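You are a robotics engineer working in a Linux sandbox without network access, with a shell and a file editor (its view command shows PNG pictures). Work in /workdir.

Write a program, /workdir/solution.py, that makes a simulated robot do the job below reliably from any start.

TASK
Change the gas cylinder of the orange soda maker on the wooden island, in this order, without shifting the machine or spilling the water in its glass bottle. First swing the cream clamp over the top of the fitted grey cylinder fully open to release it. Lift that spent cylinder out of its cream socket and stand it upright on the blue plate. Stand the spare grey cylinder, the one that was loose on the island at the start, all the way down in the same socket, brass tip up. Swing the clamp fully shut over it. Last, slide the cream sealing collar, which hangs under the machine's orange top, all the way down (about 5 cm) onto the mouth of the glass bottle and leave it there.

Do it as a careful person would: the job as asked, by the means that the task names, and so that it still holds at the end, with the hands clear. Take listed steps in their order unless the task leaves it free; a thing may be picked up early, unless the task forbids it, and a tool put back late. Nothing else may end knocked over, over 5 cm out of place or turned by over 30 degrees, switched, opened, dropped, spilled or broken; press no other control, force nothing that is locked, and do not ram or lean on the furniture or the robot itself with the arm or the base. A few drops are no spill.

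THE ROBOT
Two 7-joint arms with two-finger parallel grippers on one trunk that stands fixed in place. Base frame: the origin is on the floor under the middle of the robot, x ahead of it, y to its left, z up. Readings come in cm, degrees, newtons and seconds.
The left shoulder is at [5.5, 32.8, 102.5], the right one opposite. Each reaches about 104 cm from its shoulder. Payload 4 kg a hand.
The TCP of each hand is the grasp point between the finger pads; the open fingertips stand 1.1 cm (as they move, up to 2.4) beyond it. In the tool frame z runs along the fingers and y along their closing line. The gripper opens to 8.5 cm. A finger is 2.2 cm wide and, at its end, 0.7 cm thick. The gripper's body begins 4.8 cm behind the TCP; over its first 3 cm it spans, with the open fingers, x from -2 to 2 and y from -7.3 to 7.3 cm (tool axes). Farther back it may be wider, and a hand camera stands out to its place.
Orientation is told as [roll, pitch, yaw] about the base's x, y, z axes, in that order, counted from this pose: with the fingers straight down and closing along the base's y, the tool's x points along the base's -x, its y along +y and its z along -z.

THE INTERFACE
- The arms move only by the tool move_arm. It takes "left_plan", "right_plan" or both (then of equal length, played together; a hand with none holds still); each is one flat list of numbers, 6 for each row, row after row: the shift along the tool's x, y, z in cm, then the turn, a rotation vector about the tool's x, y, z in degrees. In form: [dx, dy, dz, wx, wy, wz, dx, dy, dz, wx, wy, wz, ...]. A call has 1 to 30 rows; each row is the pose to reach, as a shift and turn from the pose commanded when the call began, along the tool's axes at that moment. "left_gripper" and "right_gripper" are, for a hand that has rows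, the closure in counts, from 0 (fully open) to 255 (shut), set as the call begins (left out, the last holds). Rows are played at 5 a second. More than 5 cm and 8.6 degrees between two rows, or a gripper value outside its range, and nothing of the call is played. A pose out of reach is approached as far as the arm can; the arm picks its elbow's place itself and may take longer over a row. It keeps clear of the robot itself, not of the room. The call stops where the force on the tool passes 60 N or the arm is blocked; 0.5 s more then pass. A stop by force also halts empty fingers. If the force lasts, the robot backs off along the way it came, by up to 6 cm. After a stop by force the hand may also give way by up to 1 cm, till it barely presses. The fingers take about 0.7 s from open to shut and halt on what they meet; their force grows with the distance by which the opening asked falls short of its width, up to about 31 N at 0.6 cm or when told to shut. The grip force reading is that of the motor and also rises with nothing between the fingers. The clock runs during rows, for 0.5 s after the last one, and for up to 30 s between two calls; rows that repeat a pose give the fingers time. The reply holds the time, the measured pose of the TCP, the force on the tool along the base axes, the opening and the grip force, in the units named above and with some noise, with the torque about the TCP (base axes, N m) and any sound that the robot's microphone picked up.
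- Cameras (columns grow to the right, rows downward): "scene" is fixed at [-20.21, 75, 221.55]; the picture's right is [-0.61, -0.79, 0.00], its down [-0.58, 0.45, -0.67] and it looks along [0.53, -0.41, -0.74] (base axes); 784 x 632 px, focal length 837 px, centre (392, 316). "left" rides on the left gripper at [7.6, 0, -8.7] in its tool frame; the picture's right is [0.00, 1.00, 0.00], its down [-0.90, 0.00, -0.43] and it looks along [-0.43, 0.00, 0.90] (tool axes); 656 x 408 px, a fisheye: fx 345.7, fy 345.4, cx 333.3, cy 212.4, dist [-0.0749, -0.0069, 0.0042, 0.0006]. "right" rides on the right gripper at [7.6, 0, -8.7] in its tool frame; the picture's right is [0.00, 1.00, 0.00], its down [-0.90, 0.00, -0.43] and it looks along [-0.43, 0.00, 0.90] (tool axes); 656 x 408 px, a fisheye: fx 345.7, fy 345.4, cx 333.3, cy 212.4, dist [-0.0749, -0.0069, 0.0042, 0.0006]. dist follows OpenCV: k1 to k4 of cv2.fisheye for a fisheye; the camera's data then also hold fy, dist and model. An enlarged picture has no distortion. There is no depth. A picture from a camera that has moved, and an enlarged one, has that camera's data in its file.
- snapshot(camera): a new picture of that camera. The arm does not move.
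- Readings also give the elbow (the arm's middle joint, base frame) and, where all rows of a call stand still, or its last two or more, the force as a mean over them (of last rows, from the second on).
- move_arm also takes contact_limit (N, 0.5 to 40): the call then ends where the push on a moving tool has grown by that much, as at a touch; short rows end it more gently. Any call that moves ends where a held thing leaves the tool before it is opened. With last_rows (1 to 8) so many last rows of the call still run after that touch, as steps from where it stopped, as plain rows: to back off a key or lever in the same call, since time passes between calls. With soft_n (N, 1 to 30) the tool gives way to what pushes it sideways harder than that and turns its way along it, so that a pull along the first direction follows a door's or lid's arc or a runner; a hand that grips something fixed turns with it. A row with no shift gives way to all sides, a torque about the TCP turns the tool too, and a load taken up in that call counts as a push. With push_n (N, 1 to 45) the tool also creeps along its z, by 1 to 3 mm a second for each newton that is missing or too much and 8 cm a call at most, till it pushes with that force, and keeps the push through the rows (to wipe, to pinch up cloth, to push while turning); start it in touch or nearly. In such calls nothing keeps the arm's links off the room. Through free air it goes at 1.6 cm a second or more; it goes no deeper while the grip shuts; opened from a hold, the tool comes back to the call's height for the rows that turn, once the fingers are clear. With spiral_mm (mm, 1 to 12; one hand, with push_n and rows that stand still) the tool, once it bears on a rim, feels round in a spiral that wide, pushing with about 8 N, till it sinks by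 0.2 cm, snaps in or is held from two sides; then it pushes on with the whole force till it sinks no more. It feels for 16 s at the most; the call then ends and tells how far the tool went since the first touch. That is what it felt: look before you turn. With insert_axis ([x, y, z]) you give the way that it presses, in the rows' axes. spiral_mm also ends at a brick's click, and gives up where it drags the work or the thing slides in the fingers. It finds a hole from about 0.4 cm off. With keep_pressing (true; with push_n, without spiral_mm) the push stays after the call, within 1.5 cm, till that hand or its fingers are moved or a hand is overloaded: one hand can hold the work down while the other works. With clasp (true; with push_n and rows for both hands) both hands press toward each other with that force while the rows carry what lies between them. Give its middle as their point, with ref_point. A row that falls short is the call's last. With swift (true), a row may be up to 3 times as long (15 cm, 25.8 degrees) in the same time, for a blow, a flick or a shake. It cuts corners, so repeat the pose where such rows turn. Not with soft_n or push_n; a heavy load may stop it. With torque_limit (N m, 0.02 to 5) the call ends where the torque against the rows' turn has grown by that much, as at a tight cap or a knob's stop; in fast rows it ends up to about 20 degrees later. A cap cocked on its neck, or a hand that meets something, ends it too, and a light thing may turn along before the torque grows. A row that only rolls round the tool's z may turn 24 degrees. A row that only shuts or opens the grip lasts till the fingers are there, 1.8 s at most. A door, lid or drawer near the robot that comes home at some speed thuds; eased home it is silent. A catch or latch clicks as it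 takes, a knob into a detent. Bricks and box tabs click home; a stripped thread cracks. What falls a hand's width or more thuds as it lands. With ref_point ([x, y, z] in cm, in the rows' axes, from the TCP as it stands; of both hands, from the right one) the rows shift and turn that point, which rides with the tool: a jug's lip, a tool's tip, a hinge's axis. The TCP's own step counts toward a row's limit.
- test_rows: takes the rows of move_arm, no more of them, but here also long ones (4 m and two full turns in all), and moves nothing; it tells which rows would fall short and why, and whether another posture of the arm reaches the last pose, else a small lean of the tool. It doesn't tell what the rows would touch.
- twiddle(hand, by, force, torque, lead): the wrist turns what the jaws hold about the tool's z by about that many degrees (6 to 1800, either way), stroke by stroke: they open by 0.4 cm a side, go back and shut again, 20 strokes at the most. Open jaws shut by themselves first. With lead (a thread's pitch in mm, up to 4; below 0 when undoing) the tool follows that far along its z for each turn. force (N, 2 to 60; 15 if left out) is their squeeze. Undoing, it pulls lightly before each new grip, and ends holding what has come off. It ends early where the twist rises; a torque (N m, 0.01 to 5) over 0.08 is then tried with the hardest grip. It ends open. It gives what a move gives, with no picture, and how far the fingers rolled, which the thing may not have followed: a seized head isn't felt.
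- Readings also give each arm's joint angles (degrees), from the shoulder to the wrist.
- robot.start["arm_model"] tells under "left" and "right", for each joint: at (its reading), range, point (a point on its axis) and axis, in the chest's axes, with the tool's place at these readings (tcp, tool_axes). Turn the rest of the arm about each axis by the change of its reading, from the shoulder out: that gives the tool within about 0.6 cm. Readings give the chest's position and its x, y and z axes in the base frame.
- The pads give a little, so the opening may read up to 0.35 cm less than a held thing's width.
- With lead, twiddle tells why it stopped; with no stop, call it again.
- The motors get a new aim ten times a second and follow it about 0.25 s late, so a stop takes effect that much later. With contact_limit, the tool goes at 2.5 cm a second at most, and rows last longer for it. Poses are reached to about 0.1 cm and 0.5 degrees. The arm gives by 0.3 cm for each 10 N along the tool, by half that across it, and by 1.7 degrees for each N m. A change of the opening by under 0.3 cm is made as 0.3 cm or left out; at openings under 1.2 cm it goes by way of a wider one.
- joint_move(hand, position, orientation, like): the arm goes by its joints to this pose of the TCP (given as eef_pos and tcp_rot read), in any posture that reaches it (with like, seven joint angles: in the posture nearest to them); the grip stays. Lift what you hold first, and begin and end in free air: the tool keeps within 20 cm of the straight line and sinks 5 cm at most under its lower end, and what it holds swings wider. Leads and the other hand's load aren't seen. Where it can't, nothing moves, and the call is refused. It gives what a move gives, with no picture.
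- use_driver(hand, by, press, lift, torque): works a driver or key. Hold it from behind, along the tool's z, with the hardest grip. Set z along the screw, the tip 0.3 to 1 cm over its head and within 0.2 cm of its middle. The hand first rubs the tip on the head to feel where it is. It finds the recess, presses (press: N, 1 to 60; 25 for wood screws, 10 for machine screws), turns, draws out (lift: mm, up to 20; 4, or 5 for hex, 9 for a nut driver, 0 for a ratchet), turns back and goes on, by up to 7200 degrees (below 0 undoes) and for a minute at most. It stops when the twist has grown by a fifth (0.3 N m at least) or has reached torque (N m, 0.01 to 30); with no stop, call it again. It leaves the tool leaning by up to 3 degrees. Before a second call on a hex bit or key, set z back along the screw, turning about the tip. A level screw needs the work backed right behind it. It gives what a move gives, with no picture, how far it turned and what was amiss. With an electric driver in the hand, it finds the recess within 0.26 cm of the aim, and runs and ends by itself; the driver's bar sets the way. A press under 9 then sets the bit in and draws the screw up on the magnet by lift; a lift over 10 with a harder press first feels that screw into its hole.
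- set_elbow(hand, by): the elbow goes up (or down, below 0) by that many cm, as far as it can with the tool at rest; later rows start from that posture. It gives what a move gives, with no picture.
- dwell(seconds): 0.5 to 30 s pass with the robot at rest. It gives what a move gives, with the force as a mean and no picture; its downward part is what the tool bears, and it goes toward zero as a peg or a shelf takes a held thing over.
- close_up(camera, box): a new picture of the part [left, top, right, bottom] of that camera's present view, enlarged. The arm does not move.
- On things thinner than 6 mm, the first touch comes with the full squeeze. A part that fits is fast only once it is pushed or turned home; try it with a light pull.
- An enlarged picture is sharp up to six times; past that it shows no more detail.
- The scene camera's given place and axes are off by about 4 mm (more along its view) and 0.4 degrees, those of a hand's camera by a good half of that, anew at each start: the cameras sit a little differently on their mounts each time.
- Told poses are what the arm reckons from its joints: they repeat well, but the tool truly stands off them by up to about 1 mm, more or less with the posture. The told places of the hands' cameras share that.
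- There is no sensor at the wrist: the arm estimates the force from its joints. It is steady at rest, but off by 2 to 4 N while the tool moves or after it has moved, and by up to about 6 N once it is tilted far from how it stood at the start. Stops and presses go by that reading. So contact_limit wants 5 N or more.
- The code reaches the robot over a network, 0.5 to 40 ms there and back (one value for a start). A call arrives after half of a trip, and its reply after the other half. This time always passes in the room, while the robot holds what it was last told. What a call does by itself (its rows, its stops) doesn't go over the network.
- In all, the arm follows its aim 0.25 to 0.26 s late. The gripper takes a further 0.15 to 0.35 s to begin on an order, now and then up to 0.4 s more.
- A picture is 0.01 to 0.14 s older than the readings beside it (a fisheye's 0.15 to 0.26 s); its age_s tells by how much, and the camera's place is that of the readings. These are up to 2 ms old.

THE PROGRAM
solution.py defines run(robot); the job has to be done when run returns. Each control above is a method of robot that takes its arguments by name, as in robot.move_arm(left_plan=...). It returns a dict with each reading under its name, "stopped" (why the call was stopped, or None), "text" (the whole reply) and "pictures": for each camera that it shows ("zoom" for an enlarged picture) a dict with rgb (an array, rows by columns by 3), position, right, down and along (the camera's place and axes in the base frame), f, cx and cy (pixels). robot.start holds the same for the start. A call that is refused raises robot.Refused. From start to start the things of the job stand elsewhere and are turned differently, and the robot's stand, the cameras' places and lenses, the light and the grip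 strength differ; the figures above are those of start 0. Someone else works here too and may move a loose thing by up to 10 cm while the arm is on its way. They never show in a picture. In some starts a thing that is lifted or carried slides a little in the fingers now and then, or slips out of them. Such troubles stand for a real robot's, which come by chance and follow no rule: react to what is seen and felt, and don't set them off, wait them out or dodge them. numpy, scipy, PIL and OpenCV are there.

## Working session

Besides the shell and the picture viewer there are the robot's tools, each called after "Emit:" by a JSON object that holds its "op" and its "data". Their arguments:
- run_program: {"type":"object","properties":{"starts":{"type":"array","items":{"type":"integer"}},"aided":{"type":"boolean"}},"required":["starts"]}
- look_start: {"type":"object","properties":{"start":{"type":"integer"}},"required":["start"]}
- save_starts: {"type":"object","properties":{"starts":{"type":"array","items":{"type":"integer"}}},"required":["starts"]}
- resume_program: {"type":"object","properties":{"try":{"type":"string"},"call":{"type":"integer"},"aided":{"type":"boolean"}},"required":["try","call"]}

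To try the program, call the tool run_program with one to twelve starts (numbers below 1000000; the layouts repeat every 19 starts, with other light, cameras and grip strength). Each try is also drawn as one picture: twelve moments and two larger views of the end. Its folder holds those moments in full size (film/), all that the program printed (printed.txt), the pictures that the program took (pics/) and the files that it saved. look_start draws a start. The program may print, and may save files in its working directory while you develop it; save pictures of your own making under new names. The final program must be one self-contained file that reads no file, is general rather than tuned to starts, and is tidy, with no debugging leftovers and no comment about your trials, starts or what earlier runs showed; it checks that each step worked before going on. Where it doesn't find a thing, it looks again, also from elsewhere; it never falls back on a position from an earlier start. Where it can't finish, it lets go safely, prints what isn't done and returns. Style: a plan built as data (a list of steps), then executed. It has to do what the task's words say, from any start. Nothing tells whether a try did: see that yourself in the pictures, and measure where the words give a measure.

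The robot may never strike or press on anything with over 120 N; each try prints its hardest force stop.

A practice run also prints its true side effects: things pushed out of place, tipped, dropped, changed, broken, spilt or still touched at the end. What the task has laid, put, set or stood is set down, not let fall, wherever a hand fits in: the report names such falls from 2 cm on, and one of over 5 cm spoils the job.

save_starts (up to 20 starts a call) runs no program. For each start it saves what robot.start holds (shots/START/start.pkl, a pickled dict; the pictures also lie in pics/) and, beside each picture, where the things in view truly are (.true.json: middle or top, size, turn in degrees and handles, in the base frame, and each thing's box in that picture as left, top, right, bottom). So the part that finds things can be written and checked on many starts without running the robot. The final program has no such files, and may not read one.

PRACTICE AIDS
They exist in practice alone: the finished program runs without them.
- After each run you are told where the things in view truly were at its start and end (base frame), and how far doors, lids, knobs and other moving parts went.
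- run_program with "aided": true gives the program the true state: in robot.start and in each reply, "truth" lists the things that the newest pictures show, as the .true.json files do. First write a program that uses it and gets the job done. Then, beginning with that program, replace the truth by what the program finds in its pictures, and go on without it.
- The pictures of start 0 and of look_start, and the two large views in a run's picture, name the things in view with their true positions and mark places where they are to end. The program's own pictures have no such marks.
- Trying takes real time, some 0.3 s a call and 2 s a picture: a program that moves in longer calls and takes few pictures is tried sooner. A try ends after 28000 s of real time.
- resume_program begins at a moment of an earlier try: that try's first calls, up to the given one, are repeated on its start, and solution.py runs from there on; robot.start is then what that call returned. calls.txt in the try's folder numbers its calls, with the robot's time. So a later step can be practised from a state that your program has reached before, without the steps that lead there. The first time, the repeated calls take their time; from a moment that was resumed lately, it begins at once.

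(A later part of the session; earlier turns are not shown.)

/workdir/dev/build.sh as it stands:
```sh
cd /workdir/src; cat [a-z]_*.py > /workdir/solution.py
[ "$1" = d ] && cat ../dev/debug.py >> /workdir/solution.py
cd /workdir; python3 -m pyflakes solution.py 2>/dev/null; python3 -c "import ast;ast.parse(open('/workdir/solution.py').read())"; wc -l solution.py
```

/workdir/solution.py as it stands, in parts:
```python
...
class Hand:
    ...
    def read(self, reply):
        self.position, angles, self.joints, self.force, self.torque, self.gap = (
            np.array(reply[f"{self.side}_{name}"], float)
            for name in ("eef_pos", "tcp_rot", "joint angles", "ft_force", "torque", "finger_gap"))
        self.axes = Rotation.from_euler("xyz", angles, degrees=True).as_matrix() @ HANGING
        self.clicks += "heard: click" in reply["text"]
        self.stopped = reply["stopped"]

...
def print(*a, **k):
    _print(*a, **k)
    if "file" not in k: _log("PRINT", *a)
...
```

```bash
cd /workdir && cat src/e_arm.py src/f_hand.py src/g_plan.py
```

```text
# ---------------------------------------------------------------- model of an arm

OPEN_GAP = 8.5
TRAVEL_MARGINS = (4.5, 3.0, 2.0)                # the widest that leaves a way is kept
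ELBOW_WEIGHT, WRIST_WEIGHT, HAND_WEIGHT = 19.4, 19.1, 10.7      # the arm's weight, shared out to three points
SHOULDER_TORQUE = 34.4                          # N m, with a small reserve
HAND_BULK = [0, 1, 8, 9, 16, 18, 20, 21, 23]    # the few spheres that outline the hand
LINKS = list(range(24, 33))                     # forearm, elbow and upper arm


def hand_spheres(gap):
    """The gripper with its camera as spheres (x, y, z, radius) in the tool frame."""
    shut = 1.0 - min(gap / OPEN_GAP, 1.0)
    tip = 1.1 + 1.3 * np.sin(shut * np.pi / 2)
    paired = [(0.0, gap / 2 + 0.35, tip - 0.9, 1.1), (0.0, gap / 2 + 0.55, tip - 2.6, 1.15),
              (0.0, gap / 2 + 1.6, tip - 4.8, 1.6), (0.0, 5.8 - 2.6 * shut, -6.5 + 1.8 * shut, 1.8),
              (0.0, 5.6 - 0.9 * shut, -8.8 + 2.3 * shut, 1.7), (0.0, 3.2 - 2.2 * shut, -5.8 + 1.2 * shut, 1.9),
              (0.0, 1.8, -7.4, 2.6), (5.5, 2.5, -15.2, 2.4)]
    single = [(0.0, 0.0, z, 4.0) for z in (-12.0, -15.0, -18.0)] + [(0.0, 0.0, z, 4.5) for z in (-22.0, -26.0)]
    single += [(0.0, 0.0, -31.0, 5.8), (-4.0, 0.0, -10.1, 2.4), (8.1, 0.0, -9.9, 2.2)]
    return np.array([(x, side * y, z, radius) for x, y, z, radius in paired for side in (1, -1)] + single)


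def chain(points, directions, angles):
    """Turn an arm about its joints' axes: the hand's turn and shift, and where the axes then lie."""
    axes, shift, new_points, new_directions = np.eye(3), np.zeros((*angles.shape[:-1], 3)), [], []
    for index, (point, direction) in enumerate(zip(points, directions)):
        new_points.append(axes @ point + shift)
        new_directions.append(axes @ direction + 0.0 * shift)
        axes = axes @ turn(direction, angles[..., index])
        shift = new_points[-1] - axes @ point
    return axes, shift, np.stack(new_points, -2), np.stack(new_directions, -2)


class ArmModel:
    """Kinematics of one arm, which stands straight up at zero. All methods work on arrays of postures."""

    def __init__(self, start, side):
        given = start["arm_model"][side]
        chest, origin = np.array(start["chest axes"]).T, np.array(start["chest position"])
        self.low, self.high = np.array(given["range"]).T
        self.low[3] = 15.0      # a straight elbow can hardly be steered
        axes, shift, points, directions = chain(np.array(given["point"]) @ chest.T + origin,
                                                unit(np.array(given["axis"]) @ chest.T), -np.array(given["at"]))
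        self.directions = np.rint(directions)
        self.senses = self.directions.sum(axis=1)
        self.upright_tool = np.rint(axes @ chest @ np.array(given["tool_axes"]).T)
        self.shoulder = np.r_[points[0, :2], points[1, 2]]
        top = (axes @ (chest @ given["tcp"] + origin) + shift)[2]
        self.upper, self.lower, self.hand = np.diff([*points[[1, 3, 5], 2], top])
        self.points = self.shoulder + np.cumsum([0, 0, 0, self.upper, 0, self.lower, 0])[:, None] * UP

    def forward(self, joints):
        """TCP, tool axes, and the places of the joints."""
        axes, shift, points, _ = chain(self.points, self.directions, joints)
        return axes @ (self.points[-1] + self.hand * UP) + shift, axes @ self.upright_tool, points

    def posture(self, position, axes, swivel=0.0, wrist=-1.0):
        """Elbow-up joint angles for tool poses, with the upper arm rolled by swivel; NaN out of reach."""
        reach = position - self.hand * axes[..., 2] - self.shoulder
        with np.errstate(invalid="ignore"):
            bend = np.arccos(((reach ** 2).sum(-1) - self.upper ** 2 - self.lower ** 2) / (2 * self.upper * self.lower))
            ahead = self.lower * np.sin(bend) * np.cos(np.radians(swivel))
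            aside = self.lower * np.sin(bend) * np.sin(np.radians(swivel))
            along = self.upper + self.lower * np.cos(bend)
            lean = np.arccos(reach[..., 2] / np.hypot(ahead, along)) - np.arctan2(ahead, along)
            swing = (np.arctan2(reach[..., 1], reach[..., 0])
                     - np.arctan2(aside, ahead * np.cos(lean) + along * np.sin(lean)))
        swing, lean, bend = np.degrees([swing, lean, bend])
        forearm = turn(UP, swing) @ turn((0, 1, 0), lean) @ turn(UP, swivel + 0 * bend) @ turn((0, 1, 0), bend)
        rest = np.swapaxes(forearm, -1, -2) @ axes @ self.upright_tool.T
        wrist_joints = np.degrees([np.arctan2(wrist * rest[..., 1, 2], wrist * rest[..., 0, 2]),
                                   wrist * np.arccos(np.clip(rest[..., 2, 2], -1, 1)),
                                   np.arctan2(wrist * rest[..., 2, 1], -wrist * rest[..., 2, 0])])
        return np.stack([wrap(swing), lean, swivel + 0 * bend, bend, *wrist_joints], -1) * self.senses

    def shoulder_torque(self, joints, load):
        """What the arm's own weight and a load ask of the joint that raises the upper arm, in N m."""
        tcp, _, points = self.forward(joints)
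        elbow, wrist, tool = (place - self.shoulder for place in (points[..., 3, :], points[..., 5, :], tcp))
        moment = ELBOW_WEIGHT * elbow + WRIST_WEIGHT * wrist + (HAND_WEIGHT + load) * tool
        return np.abs((moment * heading(joints[..., 0] * self.senses[0])).sum(axis=-1)) / 100.0

    def slack(self, joints):
        """Distance of each posture from the nearest joint limit."""
        return np.minimum(joints - self.low, self.high - joints).min(axis=-1)

    def spheres(self, joints, gap):
        """The hand, then the forearm and the upper arm, as spheres in the base frame."""
        tcp, tool, points = self.forward(joints)
        hand = hand_spheres(gap)
        links = [(3, 5, share, 4.9) for share in (0.8, 0.62, 0.44, 0.26)] + [(3, 3, 0.0, 7.0)]
        links += [(1, 3, share, 5.4) for share in (0.8, 0.6, 0.4, 0.2)]
        links += [(1, 1, 0.0, 6.5)]
        first, second, share, radius = map(np.array, zip(*links))
        on_hand = tcp[..., None, :] + hand[:, :3] @ np.swapaxes(tool, -1, -2)
        on_links = points[..., first, :] + share[:, None] * (points[..., second, :] - points[..., first, :])
        centres = np.concatenate([on_hand, on_links], axis=-2)
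        radii = np.broadcast_to(np.r_[hand[:, 3], radius], centres.shape[:-1])
        return np.concatenate([centres, radii[..., None]], axis=-1)


def distances(spheres, obstacles):
    """Gap between every sphere and the nearest of the prisms."""
    x, y, z, size = np.moveaxis(spheres.astype(np.float32), -1, 0)
    nearest = np.full(x.shape, 99.0, np.float32)
    for middle_x, middle_y, cos, sin, half_x, half_y, radius, bottom, top in np.array(obstacles, np.float32):
        along = np.abs((x - middle_x) * cos + (y - middle_y) * sin) - half_x
        across = np.abs((y - middle_y) * cos - (x - middle_x) * sin) - half_y
        beside = np.maximum(np.hypot(np.maximum(along, 0), np.maximum(across, 0)) - radius, 0)
        nearest = np.minimum(nearest, np.hypot(beside, np.maximum(np.maximum(bottom - z, z - top), 0)))
    return nearest - size


class Space:
    """What one arm has to keep clear of: the things, the island, the robot and the room."""

    def __init__(self, model, obstacles, other_arm):
        self.model, self.obstacles = model, obstacles
        self.surroundings = [prism(ball, ball[2] - ball[3], ball[2] + ball[3], ball[3])
                             for ball in other_arm[HAND_BULK + LINKS]]
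        self.surroundings += [prism((-5.5, 0), 0.0, 150.0, 3.0), prism((-2, 0), 147.0, 162.0, half=(8.5, 8.5)),
                              prism(model.shoulder * [1, -1, 1], 0.0, 108.0, 6.0),
                              prism((0, 0), 0.0, WORKTOP - 2.0, 400.0),
                              prism((-125, 0), 0.0, 250.0, half=(100.0, 300.0)),
                              prism((0, 205), 0.0, 250.0, half=(300.0, 100.0)),
                              prism((0, -205), 0.0, 250.0, half=(300.0, 100.0))]

    def clearance(self, joints, gap):
        """Least room around the arm in each posture; nearness to a joint's limit counts as little room.

        The links' places are less sure than the hand's, so their room is counted short.
        """
        spheres = self.model.spheres(joints, gap)
        room = distances(spheres, self.obstacles)
        room[..., LINKS] -= 1.5
        around = distances(spheres[..., HAND_BULK + LINKS, :], self.surroundings) - 2.0
        hand, upper_arm = spheres[..., HAND_BULK, None, :], spheres[..., None, -4:, :]
        own = np.linalg.norm(hand[..., :3] - upper_arm[..., :3], axis=-1) - hand[..., 3] - upper_arm[..., 3] - 2.0
        return np.nan_to_num(np.min([room[..., :-1].min(axis=-1), around.min(axis=-1), own.min(axis=(-1, -2)),
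                                     self.model.slack(joints) / 3.0], axis=0), nan=-9.0)

    def route(self, start, goal, gap):
        """Postures that lead from start to goal through free air, joined by straight joint motion."""
        ends = np.array([start, goal])
        room_at_ends = self.clearance(ends, gap)

        def free(postures, margin):
            from_ends = joint_distance(postures[:, None], ends)
            wanted = np.minimum((room_at_ends - 0.4 + 0.08 * from_ends).min(axis=1), margin)
            return self.clearance(postures, gap) >= wanted

        random = np.random.default_rng(0)
        for margin, spread in itertools.product(TRAVEL_MARGINS, (25.0, 45.0, 70.0)):
            stops = start + random.uniform(-0.2, 1.2, (500, 1)).clip(0, 1) * (goal - start)
            stops += random.normal(0.0, spread, stops.shape) * random.uniform(0.15, 1.0, (len(stops), 1))
            nodes = np.vstack([ends, stops[free(stops, margin)][:200]])
            lengths, proven = joint_distance(nodes[:, None], nodes) + 5.0, set()
            for _ in range(700):
                path = trace(dijkstra(csr_matrix(lengths), indices=0, return_predecessors=True)[1], 1)
                if len(path) < 2:
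                    break
                for first, second in zip(path, path[1:]):
                    if (first, second) not in proven:
                        count = int(lengths[first, second] / 1.5) + 2
                        if not free(np.linspace(nodes[first], nodes[second], count), margin).all():
                            lengths[first, second] = lengths[second, first] = 0.0
                            break
                        proven.add((first, second))
                else:
                    return nodes[path]
        raise Trouble("the arm finds no free way")


def joint_distance(first, second):
    """Difference of postures in degrees, where the joints that swing more of the arm count more."""
    return np.linalg.norm((first - second) * [1.0, 1.0, 0.7, 0.8, 0.45, 0.45, 0.2], axis=-1)


def trace(previous, node):
    """The nodes of a shortest way through a graph, given its last one and each node's predecessor."""
    path = [node]
    while previous[path[-1]] >= 0:
        path.append(previous[path[-1]])
    return path[::-1]


# ---------------------------------------------------------------- driving an arm

HANGING = np.diag([-1.0, 1.0, -1.0])    # tool axes at which the told orientation is zero
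OPEN, LOOSE, SHUT = 0, 66, 255          # closures; loose fingers just clear a cylinder
HARDEST_PUSH = 46.0


class Hand:
    """One arm of the robot, with its latest readings."""

    def __init__(self, robot, side):
        self.robot, self.side = robot, side
        self.model = ArmModel(robot.start, side)
        self.clicks = 0
        self.inserted = 0.0     # how far the fingers have to draw back to be in free air
        self.read(robot.start)

    def read(self, reply):
        self.position, angles, self.joints, self.force, self.torque, self.gap = (
            np.array(reply[f"{self.side}_{name}"], float)
            for name in ("eef_pos", "tcp_rot", "joint angles", "ft_force", "torque", "finger_gap"))
        self.axes = Rotation.from_euler("xyz", angles, degrees=True).as_matrix() @ HANGING
        self.clicks += "heard: click" in reply["text"]
        self.stopped = reply["stopped"]

    @property
    def spheres(self):
        model_error = self.position - self.model.forward(self.joints)[0]
        return self.model.spheres(self.joints, self.gap) + np.r_[model_error, 0.0]

    @property
    def yaw(self):
        return np.degrees(np.arctan2(self.axes[1, 2], self.axes[0, 2]))

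    @property
    def posture(self):
        """The model's joint angles for the present pose; they differ a little from the real arm's."""
        _, _, swivel, _, _, bend, _ = self.joints * self.model.senses
        posture = self.model.posture(self.position, self.axes, swivel, np.sign(bend))
        return posture if np.abs(posture - self.joints).max() < 20.0 else self.joints

    def viewpoint(self, x, y, z, yaw, pitch):
        """Posture for a pose that is given for the left hand and mirrored for the right."""
        mirror = np.sign(self.model.shoulder[1])
        return self.model.posture(np.array([x, mirror * y, z]), aim(mirror * yaw, pitch), 0.0, 1.0)

    def move(self, poses, step=2.0, closure=None, **limits):
        """Lead the tool through poses (position, axes), step cm to a row; False if it was stopped."""
        rows, (position, axes) = [], (self.position, self.axes)
        for next_position, next_axes in poses:
            twist = rotation_between(axes, next_axes)
            count = int(max(np.linalg.norm(next_position - position), np.linalg.norm(twist) / 2.0) / step) + 1
            rows += [(position + share * (next_position - position),
                      axes @ Rotation.from_rotvec(share * twist, degrees=True).as_matrix())
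                     for share in np.arange(1, count + 1) / count]
            position, axes = next_position, next_axes
        if closure is not None:
            limits[f"{self.side}_gripper"] = closure
        for first in range(0, len(rows), 30):
            plan = [float(number) for position, axes in rows[first:first + 30]
                    for number in (*(position - self.position) @ self.axes, *rotation_between(self.axes, axes))]
            self.read(self.robot.move_arm(**{f"{self.side}_plan": plan}, **limits))
            if self.stopped:
                return False
        return True

    def shift(self, offset, step=2.0, **limits):
        return self.move([(self.position + offset, self.axes)], step, **limits)

    def advance(self, position, axes):
        """Feel the way forward to a pose among the things."""
        start = self.position
        arrived = self.move([(position, axes)] * 2, 0.5, contact_limit=8.0)
        self.inserted += (self.position - start) @ self.axes[:, 2]
        if not arrived:
            raise Changed(f"the {self.side} hand met something")

    def withdraw(self):
        if self.inserted > 0.0:
            self.shift(-self.inserted * self.axes[:, 2], 1.0)
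        self.inserted = 0.0

    def pause(self):
        """Stand still, so that the force is read at rest and a picture is sharp."""
        self.read(self.robot.dwell(seconds=0.5))

    def set_fingers(self, closure):
        self.move([(self.position, self.axes)] * 8, closure=closure)

    def hold_elbow(self, swivel):
        """Undo the elbow's drift, so that the arm keeps the posture that was planned."""
        postures = np.array([self.posture, self.model.posture(self.position, self.axes, swivel)])
        if abs(postures[1, 2] - postures[0, 2]) > 4.0:
            elbows = self.model.forward(postures)[2][:, 3]
            self.read(self.robot.set_elbow(hand=self.side, by=float(elbows[1, 2] - elbows[0, 2])))

    def swing_to(self, joints):
        """Go to a nearby posture by the joints or, where that is refused, lead the tool along the same way."""
        position, axes, _ = self.model.forward(joints)
        with warnings.catch_warnings():
            warnings.simplefilter("ignore")
            angles = Rotation.from_matrix(axes @ HANGING).as_euler("xyz", degrees=True)
        try:
            self.read(self.robot.joint_move(hand=self.side, position=position.tolist(),
                                            orientation=angles.tolist(), like=joints.tolist()))
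        except self.robot.Refused:
            self.move(zip(*self.model.forward(np.linspace(self.posture, joints, 5)[1:])[:2]))
        if self.stopped:
            raise Trouble(f"the {self.side} arm met something on its way")

    def press_home(self, clicks_before, depth):
        """Press down in small steps, by depth at most, until a click was heard and the part stands firm."""
        lowest, enough = self.position[2] - depth, HARDEST_PUSH
        while self.position[2] > lowest and self.force[2] < enough and not self.stopped:
            if self.clicks > clicks_before:
                enough = min(enough, self.force[2] + 5.0)
            self.move([(self.position - 0.15 * UP, self.axes)] * 3)

    def rise(self, height):
        """Lift the tool off a part; the arm has to unbend first, so this may take a few moves."""
        goal = self.position + height * UP
        for _ in range(4):
            if self.position[2] < goal[2] - 0.4:
                self.move([(goal, self.axes)], 0.6)


# ---------------------------------------------------------------- planning pushes

STICK = np.array([1.1, 1.25, 1.2])      # half sizes of the shut fingertips, along the tool's axes
STICK_MIDDLE = 1.4                      # how far their middle lies beyond the TCP
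STAND_OFF = 10.0


def clamp_stroke(start, end):
    """Points of the clamp to be touched, with its normals there, from just clear of it to the end angle."""
    face = -1.0 if end > start else 1.0
    angles = np.r_[start, np.linspace(start, end, 10)]
    swing = turn((0, 1, 0), angles)
    normals = face * swing @ UP
    points = HINGE - (7.5 - 0.008 * angles)[:, None] * swing[..., 0] + (face < 0) * CLAMP_THICKNESS * normals
    points[0] += (1.1 + 0.25 * face) * normals[0]
    return points, normals


def collar_stroke(start, end):
    depths = np.r_[start - 1.3, np.linspace(start, end, 3)]
    return HANDLE_TOP - depths[:, None] * UP, np.tile(UP, (len(depths), 1))


def stick_path(machine, stroke, axes):
    """TCP places for a push with shut fingers: the way in, the stroke, and the way out."""
    points, normals = stroke
    points, normals = np.vstack([points, points[-1] + 1.8 * normals[-1]]), np.vstack([normals, normals[-1]])
    normals = normals @ machine.axes.T
    ahead = axes[..., None, :, 2]
    touching = machine.point(points) + normals * (np.abs(normals @ axes) @ STICK)[..., None] - STICK_MIDDLE * ahead
    back = np.array([1.0, 0.65, 0.3])[:, None] * STAND_OFF * ahead
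    return np.concatenate([touching[..., :1, :] - back, touching, touching[..., -1:, :] - back[..., ::-1, :]], axis=-2)


def plan_push(space, joints, machine, stroke, slants, rolls):
    """Merit, tool axes and first posture of the best way for one arm to make the stroke from beside the machine."""
    side, slant, pitch, roll, swivel, wrist = np.array(list(itertools.product(
        (-1, 1), slants, (0, 10, 20, 30, 45), rolls, (0, -25, 25, -50, 50), (-1, 1))), float).T
    axes = aim(machine.yaw + side * (90.0 + slant), pitch, roll)
    postures = space.model.posture(stick_path(machine, stroke, axes), axes[:, None], swivel[:, None], wrist[:, None])
    smooth = np.abs(np.diff(postures, axis=1)).max(axis=(1, 2)) < 30.0
    room = np.full(postures.shape[:2], -9.0)
    room[smooth] = np.minimum(space.clearance(postures[smooth], 0.0), 2.5)
    merit = (0.6 * room.min(axis=1) + room.mean(axis=1) + 0.015 * np.abs(postures[..., 5]).min(axis=1).clip(0, 25)
             - 0.012 * (pitch + np.abs(roll)) - 0.004 * (np.abs(slant) + np.abs(swivel))
             - 0.002 * joint_distance(postures[:, 0], joints))
    merit = np.where(room.min(axis=1) > 0.3, merit, -np.inf)
    best = merit.argmax()
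    return merit[best], axes[best], postures[best, 0]


# ---------------------------------------------------------------- planning carries

CELL = 2.5
YAWS = np.arange(-162.0, 163.0, 6.0)
SWIVELS = (30.0, 55.0, -30.0)
LOW_CARRY = 1.5
LOAD = np.array([(0, 0, height, CYLINDER_RADIUS) for height in (3, 10, 17, 24)] + [(0, 0, 29.0, 1.2)])
EASY_WAY, EXTRA_GRIP = 300.0, 120.0     # costs, in cm of free carrying


def grasp_pose(feet, yaws, back=0.0):
    """Poses of a level hand round upright cylinders, or drawn back from there."""
    return feet + GRIP_HEIGHT * UP - back * heading(yaws), aim(yaws)


@dataclass(frozen=True)
class Way:
    """Places of a carried cylinder's foot with the hand's yaw at each, and where it is then to stand."""
    cost: float
    chart: "CarryMap" = None
    feet: np.ndarray = None
    yaws: np.ndarray = None
    goal: np.ndarray = None
    final: bool = True      # or else the cylinder is to be gripped anew at the goal


class CarryMap:
    """Where one arm, with its elbow swung out by swivel, can hold a cylinder upright low over the island."""

    def __init__(self, world, hand, swivel, without):
        self.hand, self.swivel, self.table = hand, swivel, world.machine.z
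        self.space = world.space(hand, without)
        self.edges = ConvexHull(world.island[:, :2]).equations
        low, high = (np.rint((bound(world.island, axis=0) - world.machine.place) / CELL) for bound in (np.min, np.max))
        cells = np.stack(np.meshgrid(*(np.arange(low[k] - 3, high[k] + 4) for k in (0, 1)), [0.0], indexing="ij"), -1)
        self.feet = self.raised(world.machine.place + CELL * cells.reshape(-1, 3))
        room = self.room(self.feet[:, None], YAWS)
        toll = 1.0 + 0.5 * np.maximum(5.5 - room, 0.0) ** 2 + self.strain(self.feet[:, None], YAWS)
        toll += (0.5 * (self.feet[:, 2] - self.table - LOW_CARRY) + 2.0 * self.overhang(self.feet).clip(0, 4))[:, None]
        self.toll = np.where(room > 0.4, toll, np.inf).reshape(*cells.shape[:2], len(YAWS))

    def overhang(self, places):
        """How far places lie outside the part of the island that things have been seen on."""
        return (places[..., :2] @ self.edges[:, :2].T + self.edges[:, 2]).max(axis=-1)

    def raised(self, places):
        """The places at carrying height, which rises over the plate and the socket."""
        heights = np.full(len(places), self.table + LOW_CARRY)
        for shape in self.space.obstacles:
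            if shape[-1] < self.table + 10.0:
                gap = distances(np.c_[places[:, :2], np.tile([shape[-1], CYLINDER_RADIUS], (len(places), 1))], [shape])
                heights = np.maximum(heights, shape[-1] + 1.0 - 1.3 * np.maximum(gap - 2.5, 0.0))
        return np.c_[places[:, :2], heights]

    def postures(self, feet, yaws, back=0.0):
        return self.hand.model.posture(*grasp_pose(feet, yaws, back), self.swivel)

    def clearance(self, postures, gap):
        room = np.full(postures.shape[:-1], -9.0)
        usable = self.hand.model.slack(postures) > 0.0
        room[usable] = self.space.clearance(postures[usable], gap)
        return room

    def strain(self, feet, yaws):
        """Cost of a nearly straight elbow or wrist, and of a reach at which the shoulder can hardly lift the load."""
        postures = self.postures(feet, yaws)
        straight = 0.002 * (np.maximum([60.0, 30.0] - np.abs(postures[..., [3, 5]]), 0.0) ** 2).sum(axis=-1)
        reserve = SHOULDER_TORQUE - self.hand.model.shoulder_torque(postures, CYLINDER_WEIGHT)
        return np.where(reserve > 0.0, straight + np.maximum(2.0 - reserve, 0.0) ** 2, np.inf)

    def room(self, feet, yaws):
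        tall = [shape for shape in self.space.obstacles if shape[-1] >= self.table + 10.0]
        tall.append(prism(self.hand.model.shoulder, 0.0, 140.0, 8.0))
        load = distances(np.concatenate([feet, 0.0 * feet[..., :1]], axis=-1)[..., None, :] + LOAD, tall).min(axis=-1)
        return np.minimum(self.clearance(self.postures(feet, yaws), 2 * CYLINDER_RADIUS), load)

    def access(self, places):
        """Cost, for each place and yaw, of reaching round a standing cylinder with open fingers."""
        room = np.min([self.clearance(self.postures(places[:, None], YAWS, back), OPEN_GAP)
                       for back in np.linspace(0.0, STAND_OFF, 4)], axis=0)
        cost = 1.0 + 12.0 * np.maximum(3.5 - room, 0.0) ** 2 + 8.0 * self.strain(places[:, None], YAWS)
        return np.where(room > 0.4, cost, np.inf)

    def free_places(self):
        """Places on the island where a cylinder may stand for a while."""
        places = self.feet[self.overhang(self.feet) < -1.0] * [1, 1, 0] + self.table * UP
        return places[distances(np.c_[places + UP, 0.0 * places[:, 0]], self.space.obstacles) > 7.0]

    def nodes(self, places):
        nearest = np.linalg.norm(places[:, None, :2] - self.feet[:, :2], axis=-1).argmin(axis=1)
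        return nearest[:, None] * len(YAWS) + np.arange(len(YAWS))

    def spread(self, starts, start_costs):
        """Least cost of getting to each node from any of the starts, and the node before it on that way."""
        index = np.arange(self.toll.size).reshape(self.toll.shape)
        links = [(np.full(start_costs.shape, index.size), self.nodes(starts), start_costs)]
        for step in filter(any, itertools.product((-1, 0, 1), repeat=3)):
            first = tuple(slice(max(-move, 0), size - max(move, 0)) for move, size in zip(step, index.shape))
            second = tuple(slice(max(move, 0), size - max(-move, 0)) for move, size in zip(step, index.shape))
            length = np.linalg.norm(np.multiply(step, [CELL, CELL, 1.5]))
            links.append((index[first], index[second], length * self.toll[second]))
        tails, heads, costs = (np.concatenate([link[k].ravel() for link in links]) for k in range(3))
        real = np.isfinite(costs)
        graph = csr_matrix((costs[real], (tails[real], heads[real])), (index.size + 1, index.size + 1))
        return dijkstra(graph, indices=index.size, return_predecessors=True)

    def costs(self, places, goals):
        """Least cost of taking a cylinder from each of the places to one of the goals."""
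        return (self.spread(goals, self.access(goals))[0][self.nodes(places)] + self.access(places)).min(axis=1)

    def way(self, start, yaw, goals, onward=0.0):
        """The cheapest way to one of the goals, beginning at the given yaw or, with None, at any that has access."""
        totals, previous = self.spread(start[None], self.access(start[None]) if yaw is None
                                       else 1.0 + 2.0 * np.abs(YAWS - yaw) ** 1.5)
        ends = (totals[self.nodes(goals)] + self.access(goals)).T + onward
        turn_index, goal_index = np.unravel_index(ends.argmin(), ends.shape)
        if not np.isfinite(ends.min()):
            return Way(np.inf)
        cells, turns = np.divmod(trace(previous, self.nodes(goals)[goal_index, turn_index])[1:], len(YAWS))
        coarse = np.c_[self.feet[cells, :2], YAWS[turns]]
        coarse = np.vstack([[*start[:2], coarse[0, 2]], coarse[1:-1], [*goals[goal_index, :2], coarse[-1, 2]]])
        dense = ndimage.zoom(coarse, (3, 1), order=1, mode="nearest")
        padded = np.pad(dense, ((16, 16), (0, 0)), "reflect", reflect_type="odd")
        for blur in (4.0, 2.0, 0.5):
            smooth = ndimage.gaussian_filter1d(padded, blur, axis=0)[16:-16]
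            feet, yaws = self.raised(smooth), smooth[:, 2]
            if self.room(feet, yaws).min() > min(self.room(self.raised(dense), dense[:, 2]).min() - 0.2, 2.0):
                break
        return Way(ends.min(), self, feet, yaws, goals[goal_index])


def plan_transfer(world, name, goals, without=()):
    """The easiest way for a cylinder to one of the goals, or else to a free place from which that is easier."""
    def every_chart():
        return [CarryMap(world, hand, swivel, (name, *without)) for hand in world.hands for swivel in SWIVELS]

    def cheapest(ways):
        return min(ways, key=lambda way: way.cost)

    grip, start = world.holds(name) and world.grip, world.things[name].place
    charts = [CarryMap(world, grip.hand, grip.swivel, (name,))] if grip else every_chart()
    yaw = grip.hand.yaw if grip else None
    direct = cheapest(chart.way(start, yaw, goals) for chart in charts)
    places = charts[0].free_places()
    if direct.cost < EASY_WAY or not len(places):
        return direct
    onward = EXTRA_GRIP + np.min([chart.costs(places, goals) for chart in (every_chart() if grip else charts)], axis=0)
    return cheapest([direct] + [replace(chart.way(start, yaw, places, onward), final=False) for chart in charts])
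```

```bash
cd /workdir && sh dev/build.sh && awk 'length>120' solution.py | wc -l && grep -n -i -E "debug|truth|open\(|pickle|import os|import sys|trial[^s]|TODO|log\(" solution.py; python3 - <<'E'
import ast,re
src=open('/workdir/solution.py').read()
t=ast.parse(src)
names=[]
for n in ast.walk(t):
    if isinstance(n,(ast.FunctionDef,ast.ClassDef)): names.append(n.name)
for n in t.body:
    if isinstance(n,ast.Assign):
        for x in ast.walk(n.targets[0]):
            if isinstance(x,ast.Name): names.append(x.id)
    if isinstance(n,(ast.Import,ast.ImportFrom)):
        names+= [a.asname or a.name for a in n.names]
print([n for n in set(names) if len(re.findall(r'\b'+n+r'\b',src))<2])
E
cp solution.py dev/solution_032.py
```

```text
1676 solution.py
0
259:        self.colour = cv2.GaussianBlur(np.log(data["rgb"].astype(np.float32) + 12.0), (0, 0), 0.8)
404:    """The trial steps that bring most of the outline onto edges, the best first."""
[]
```

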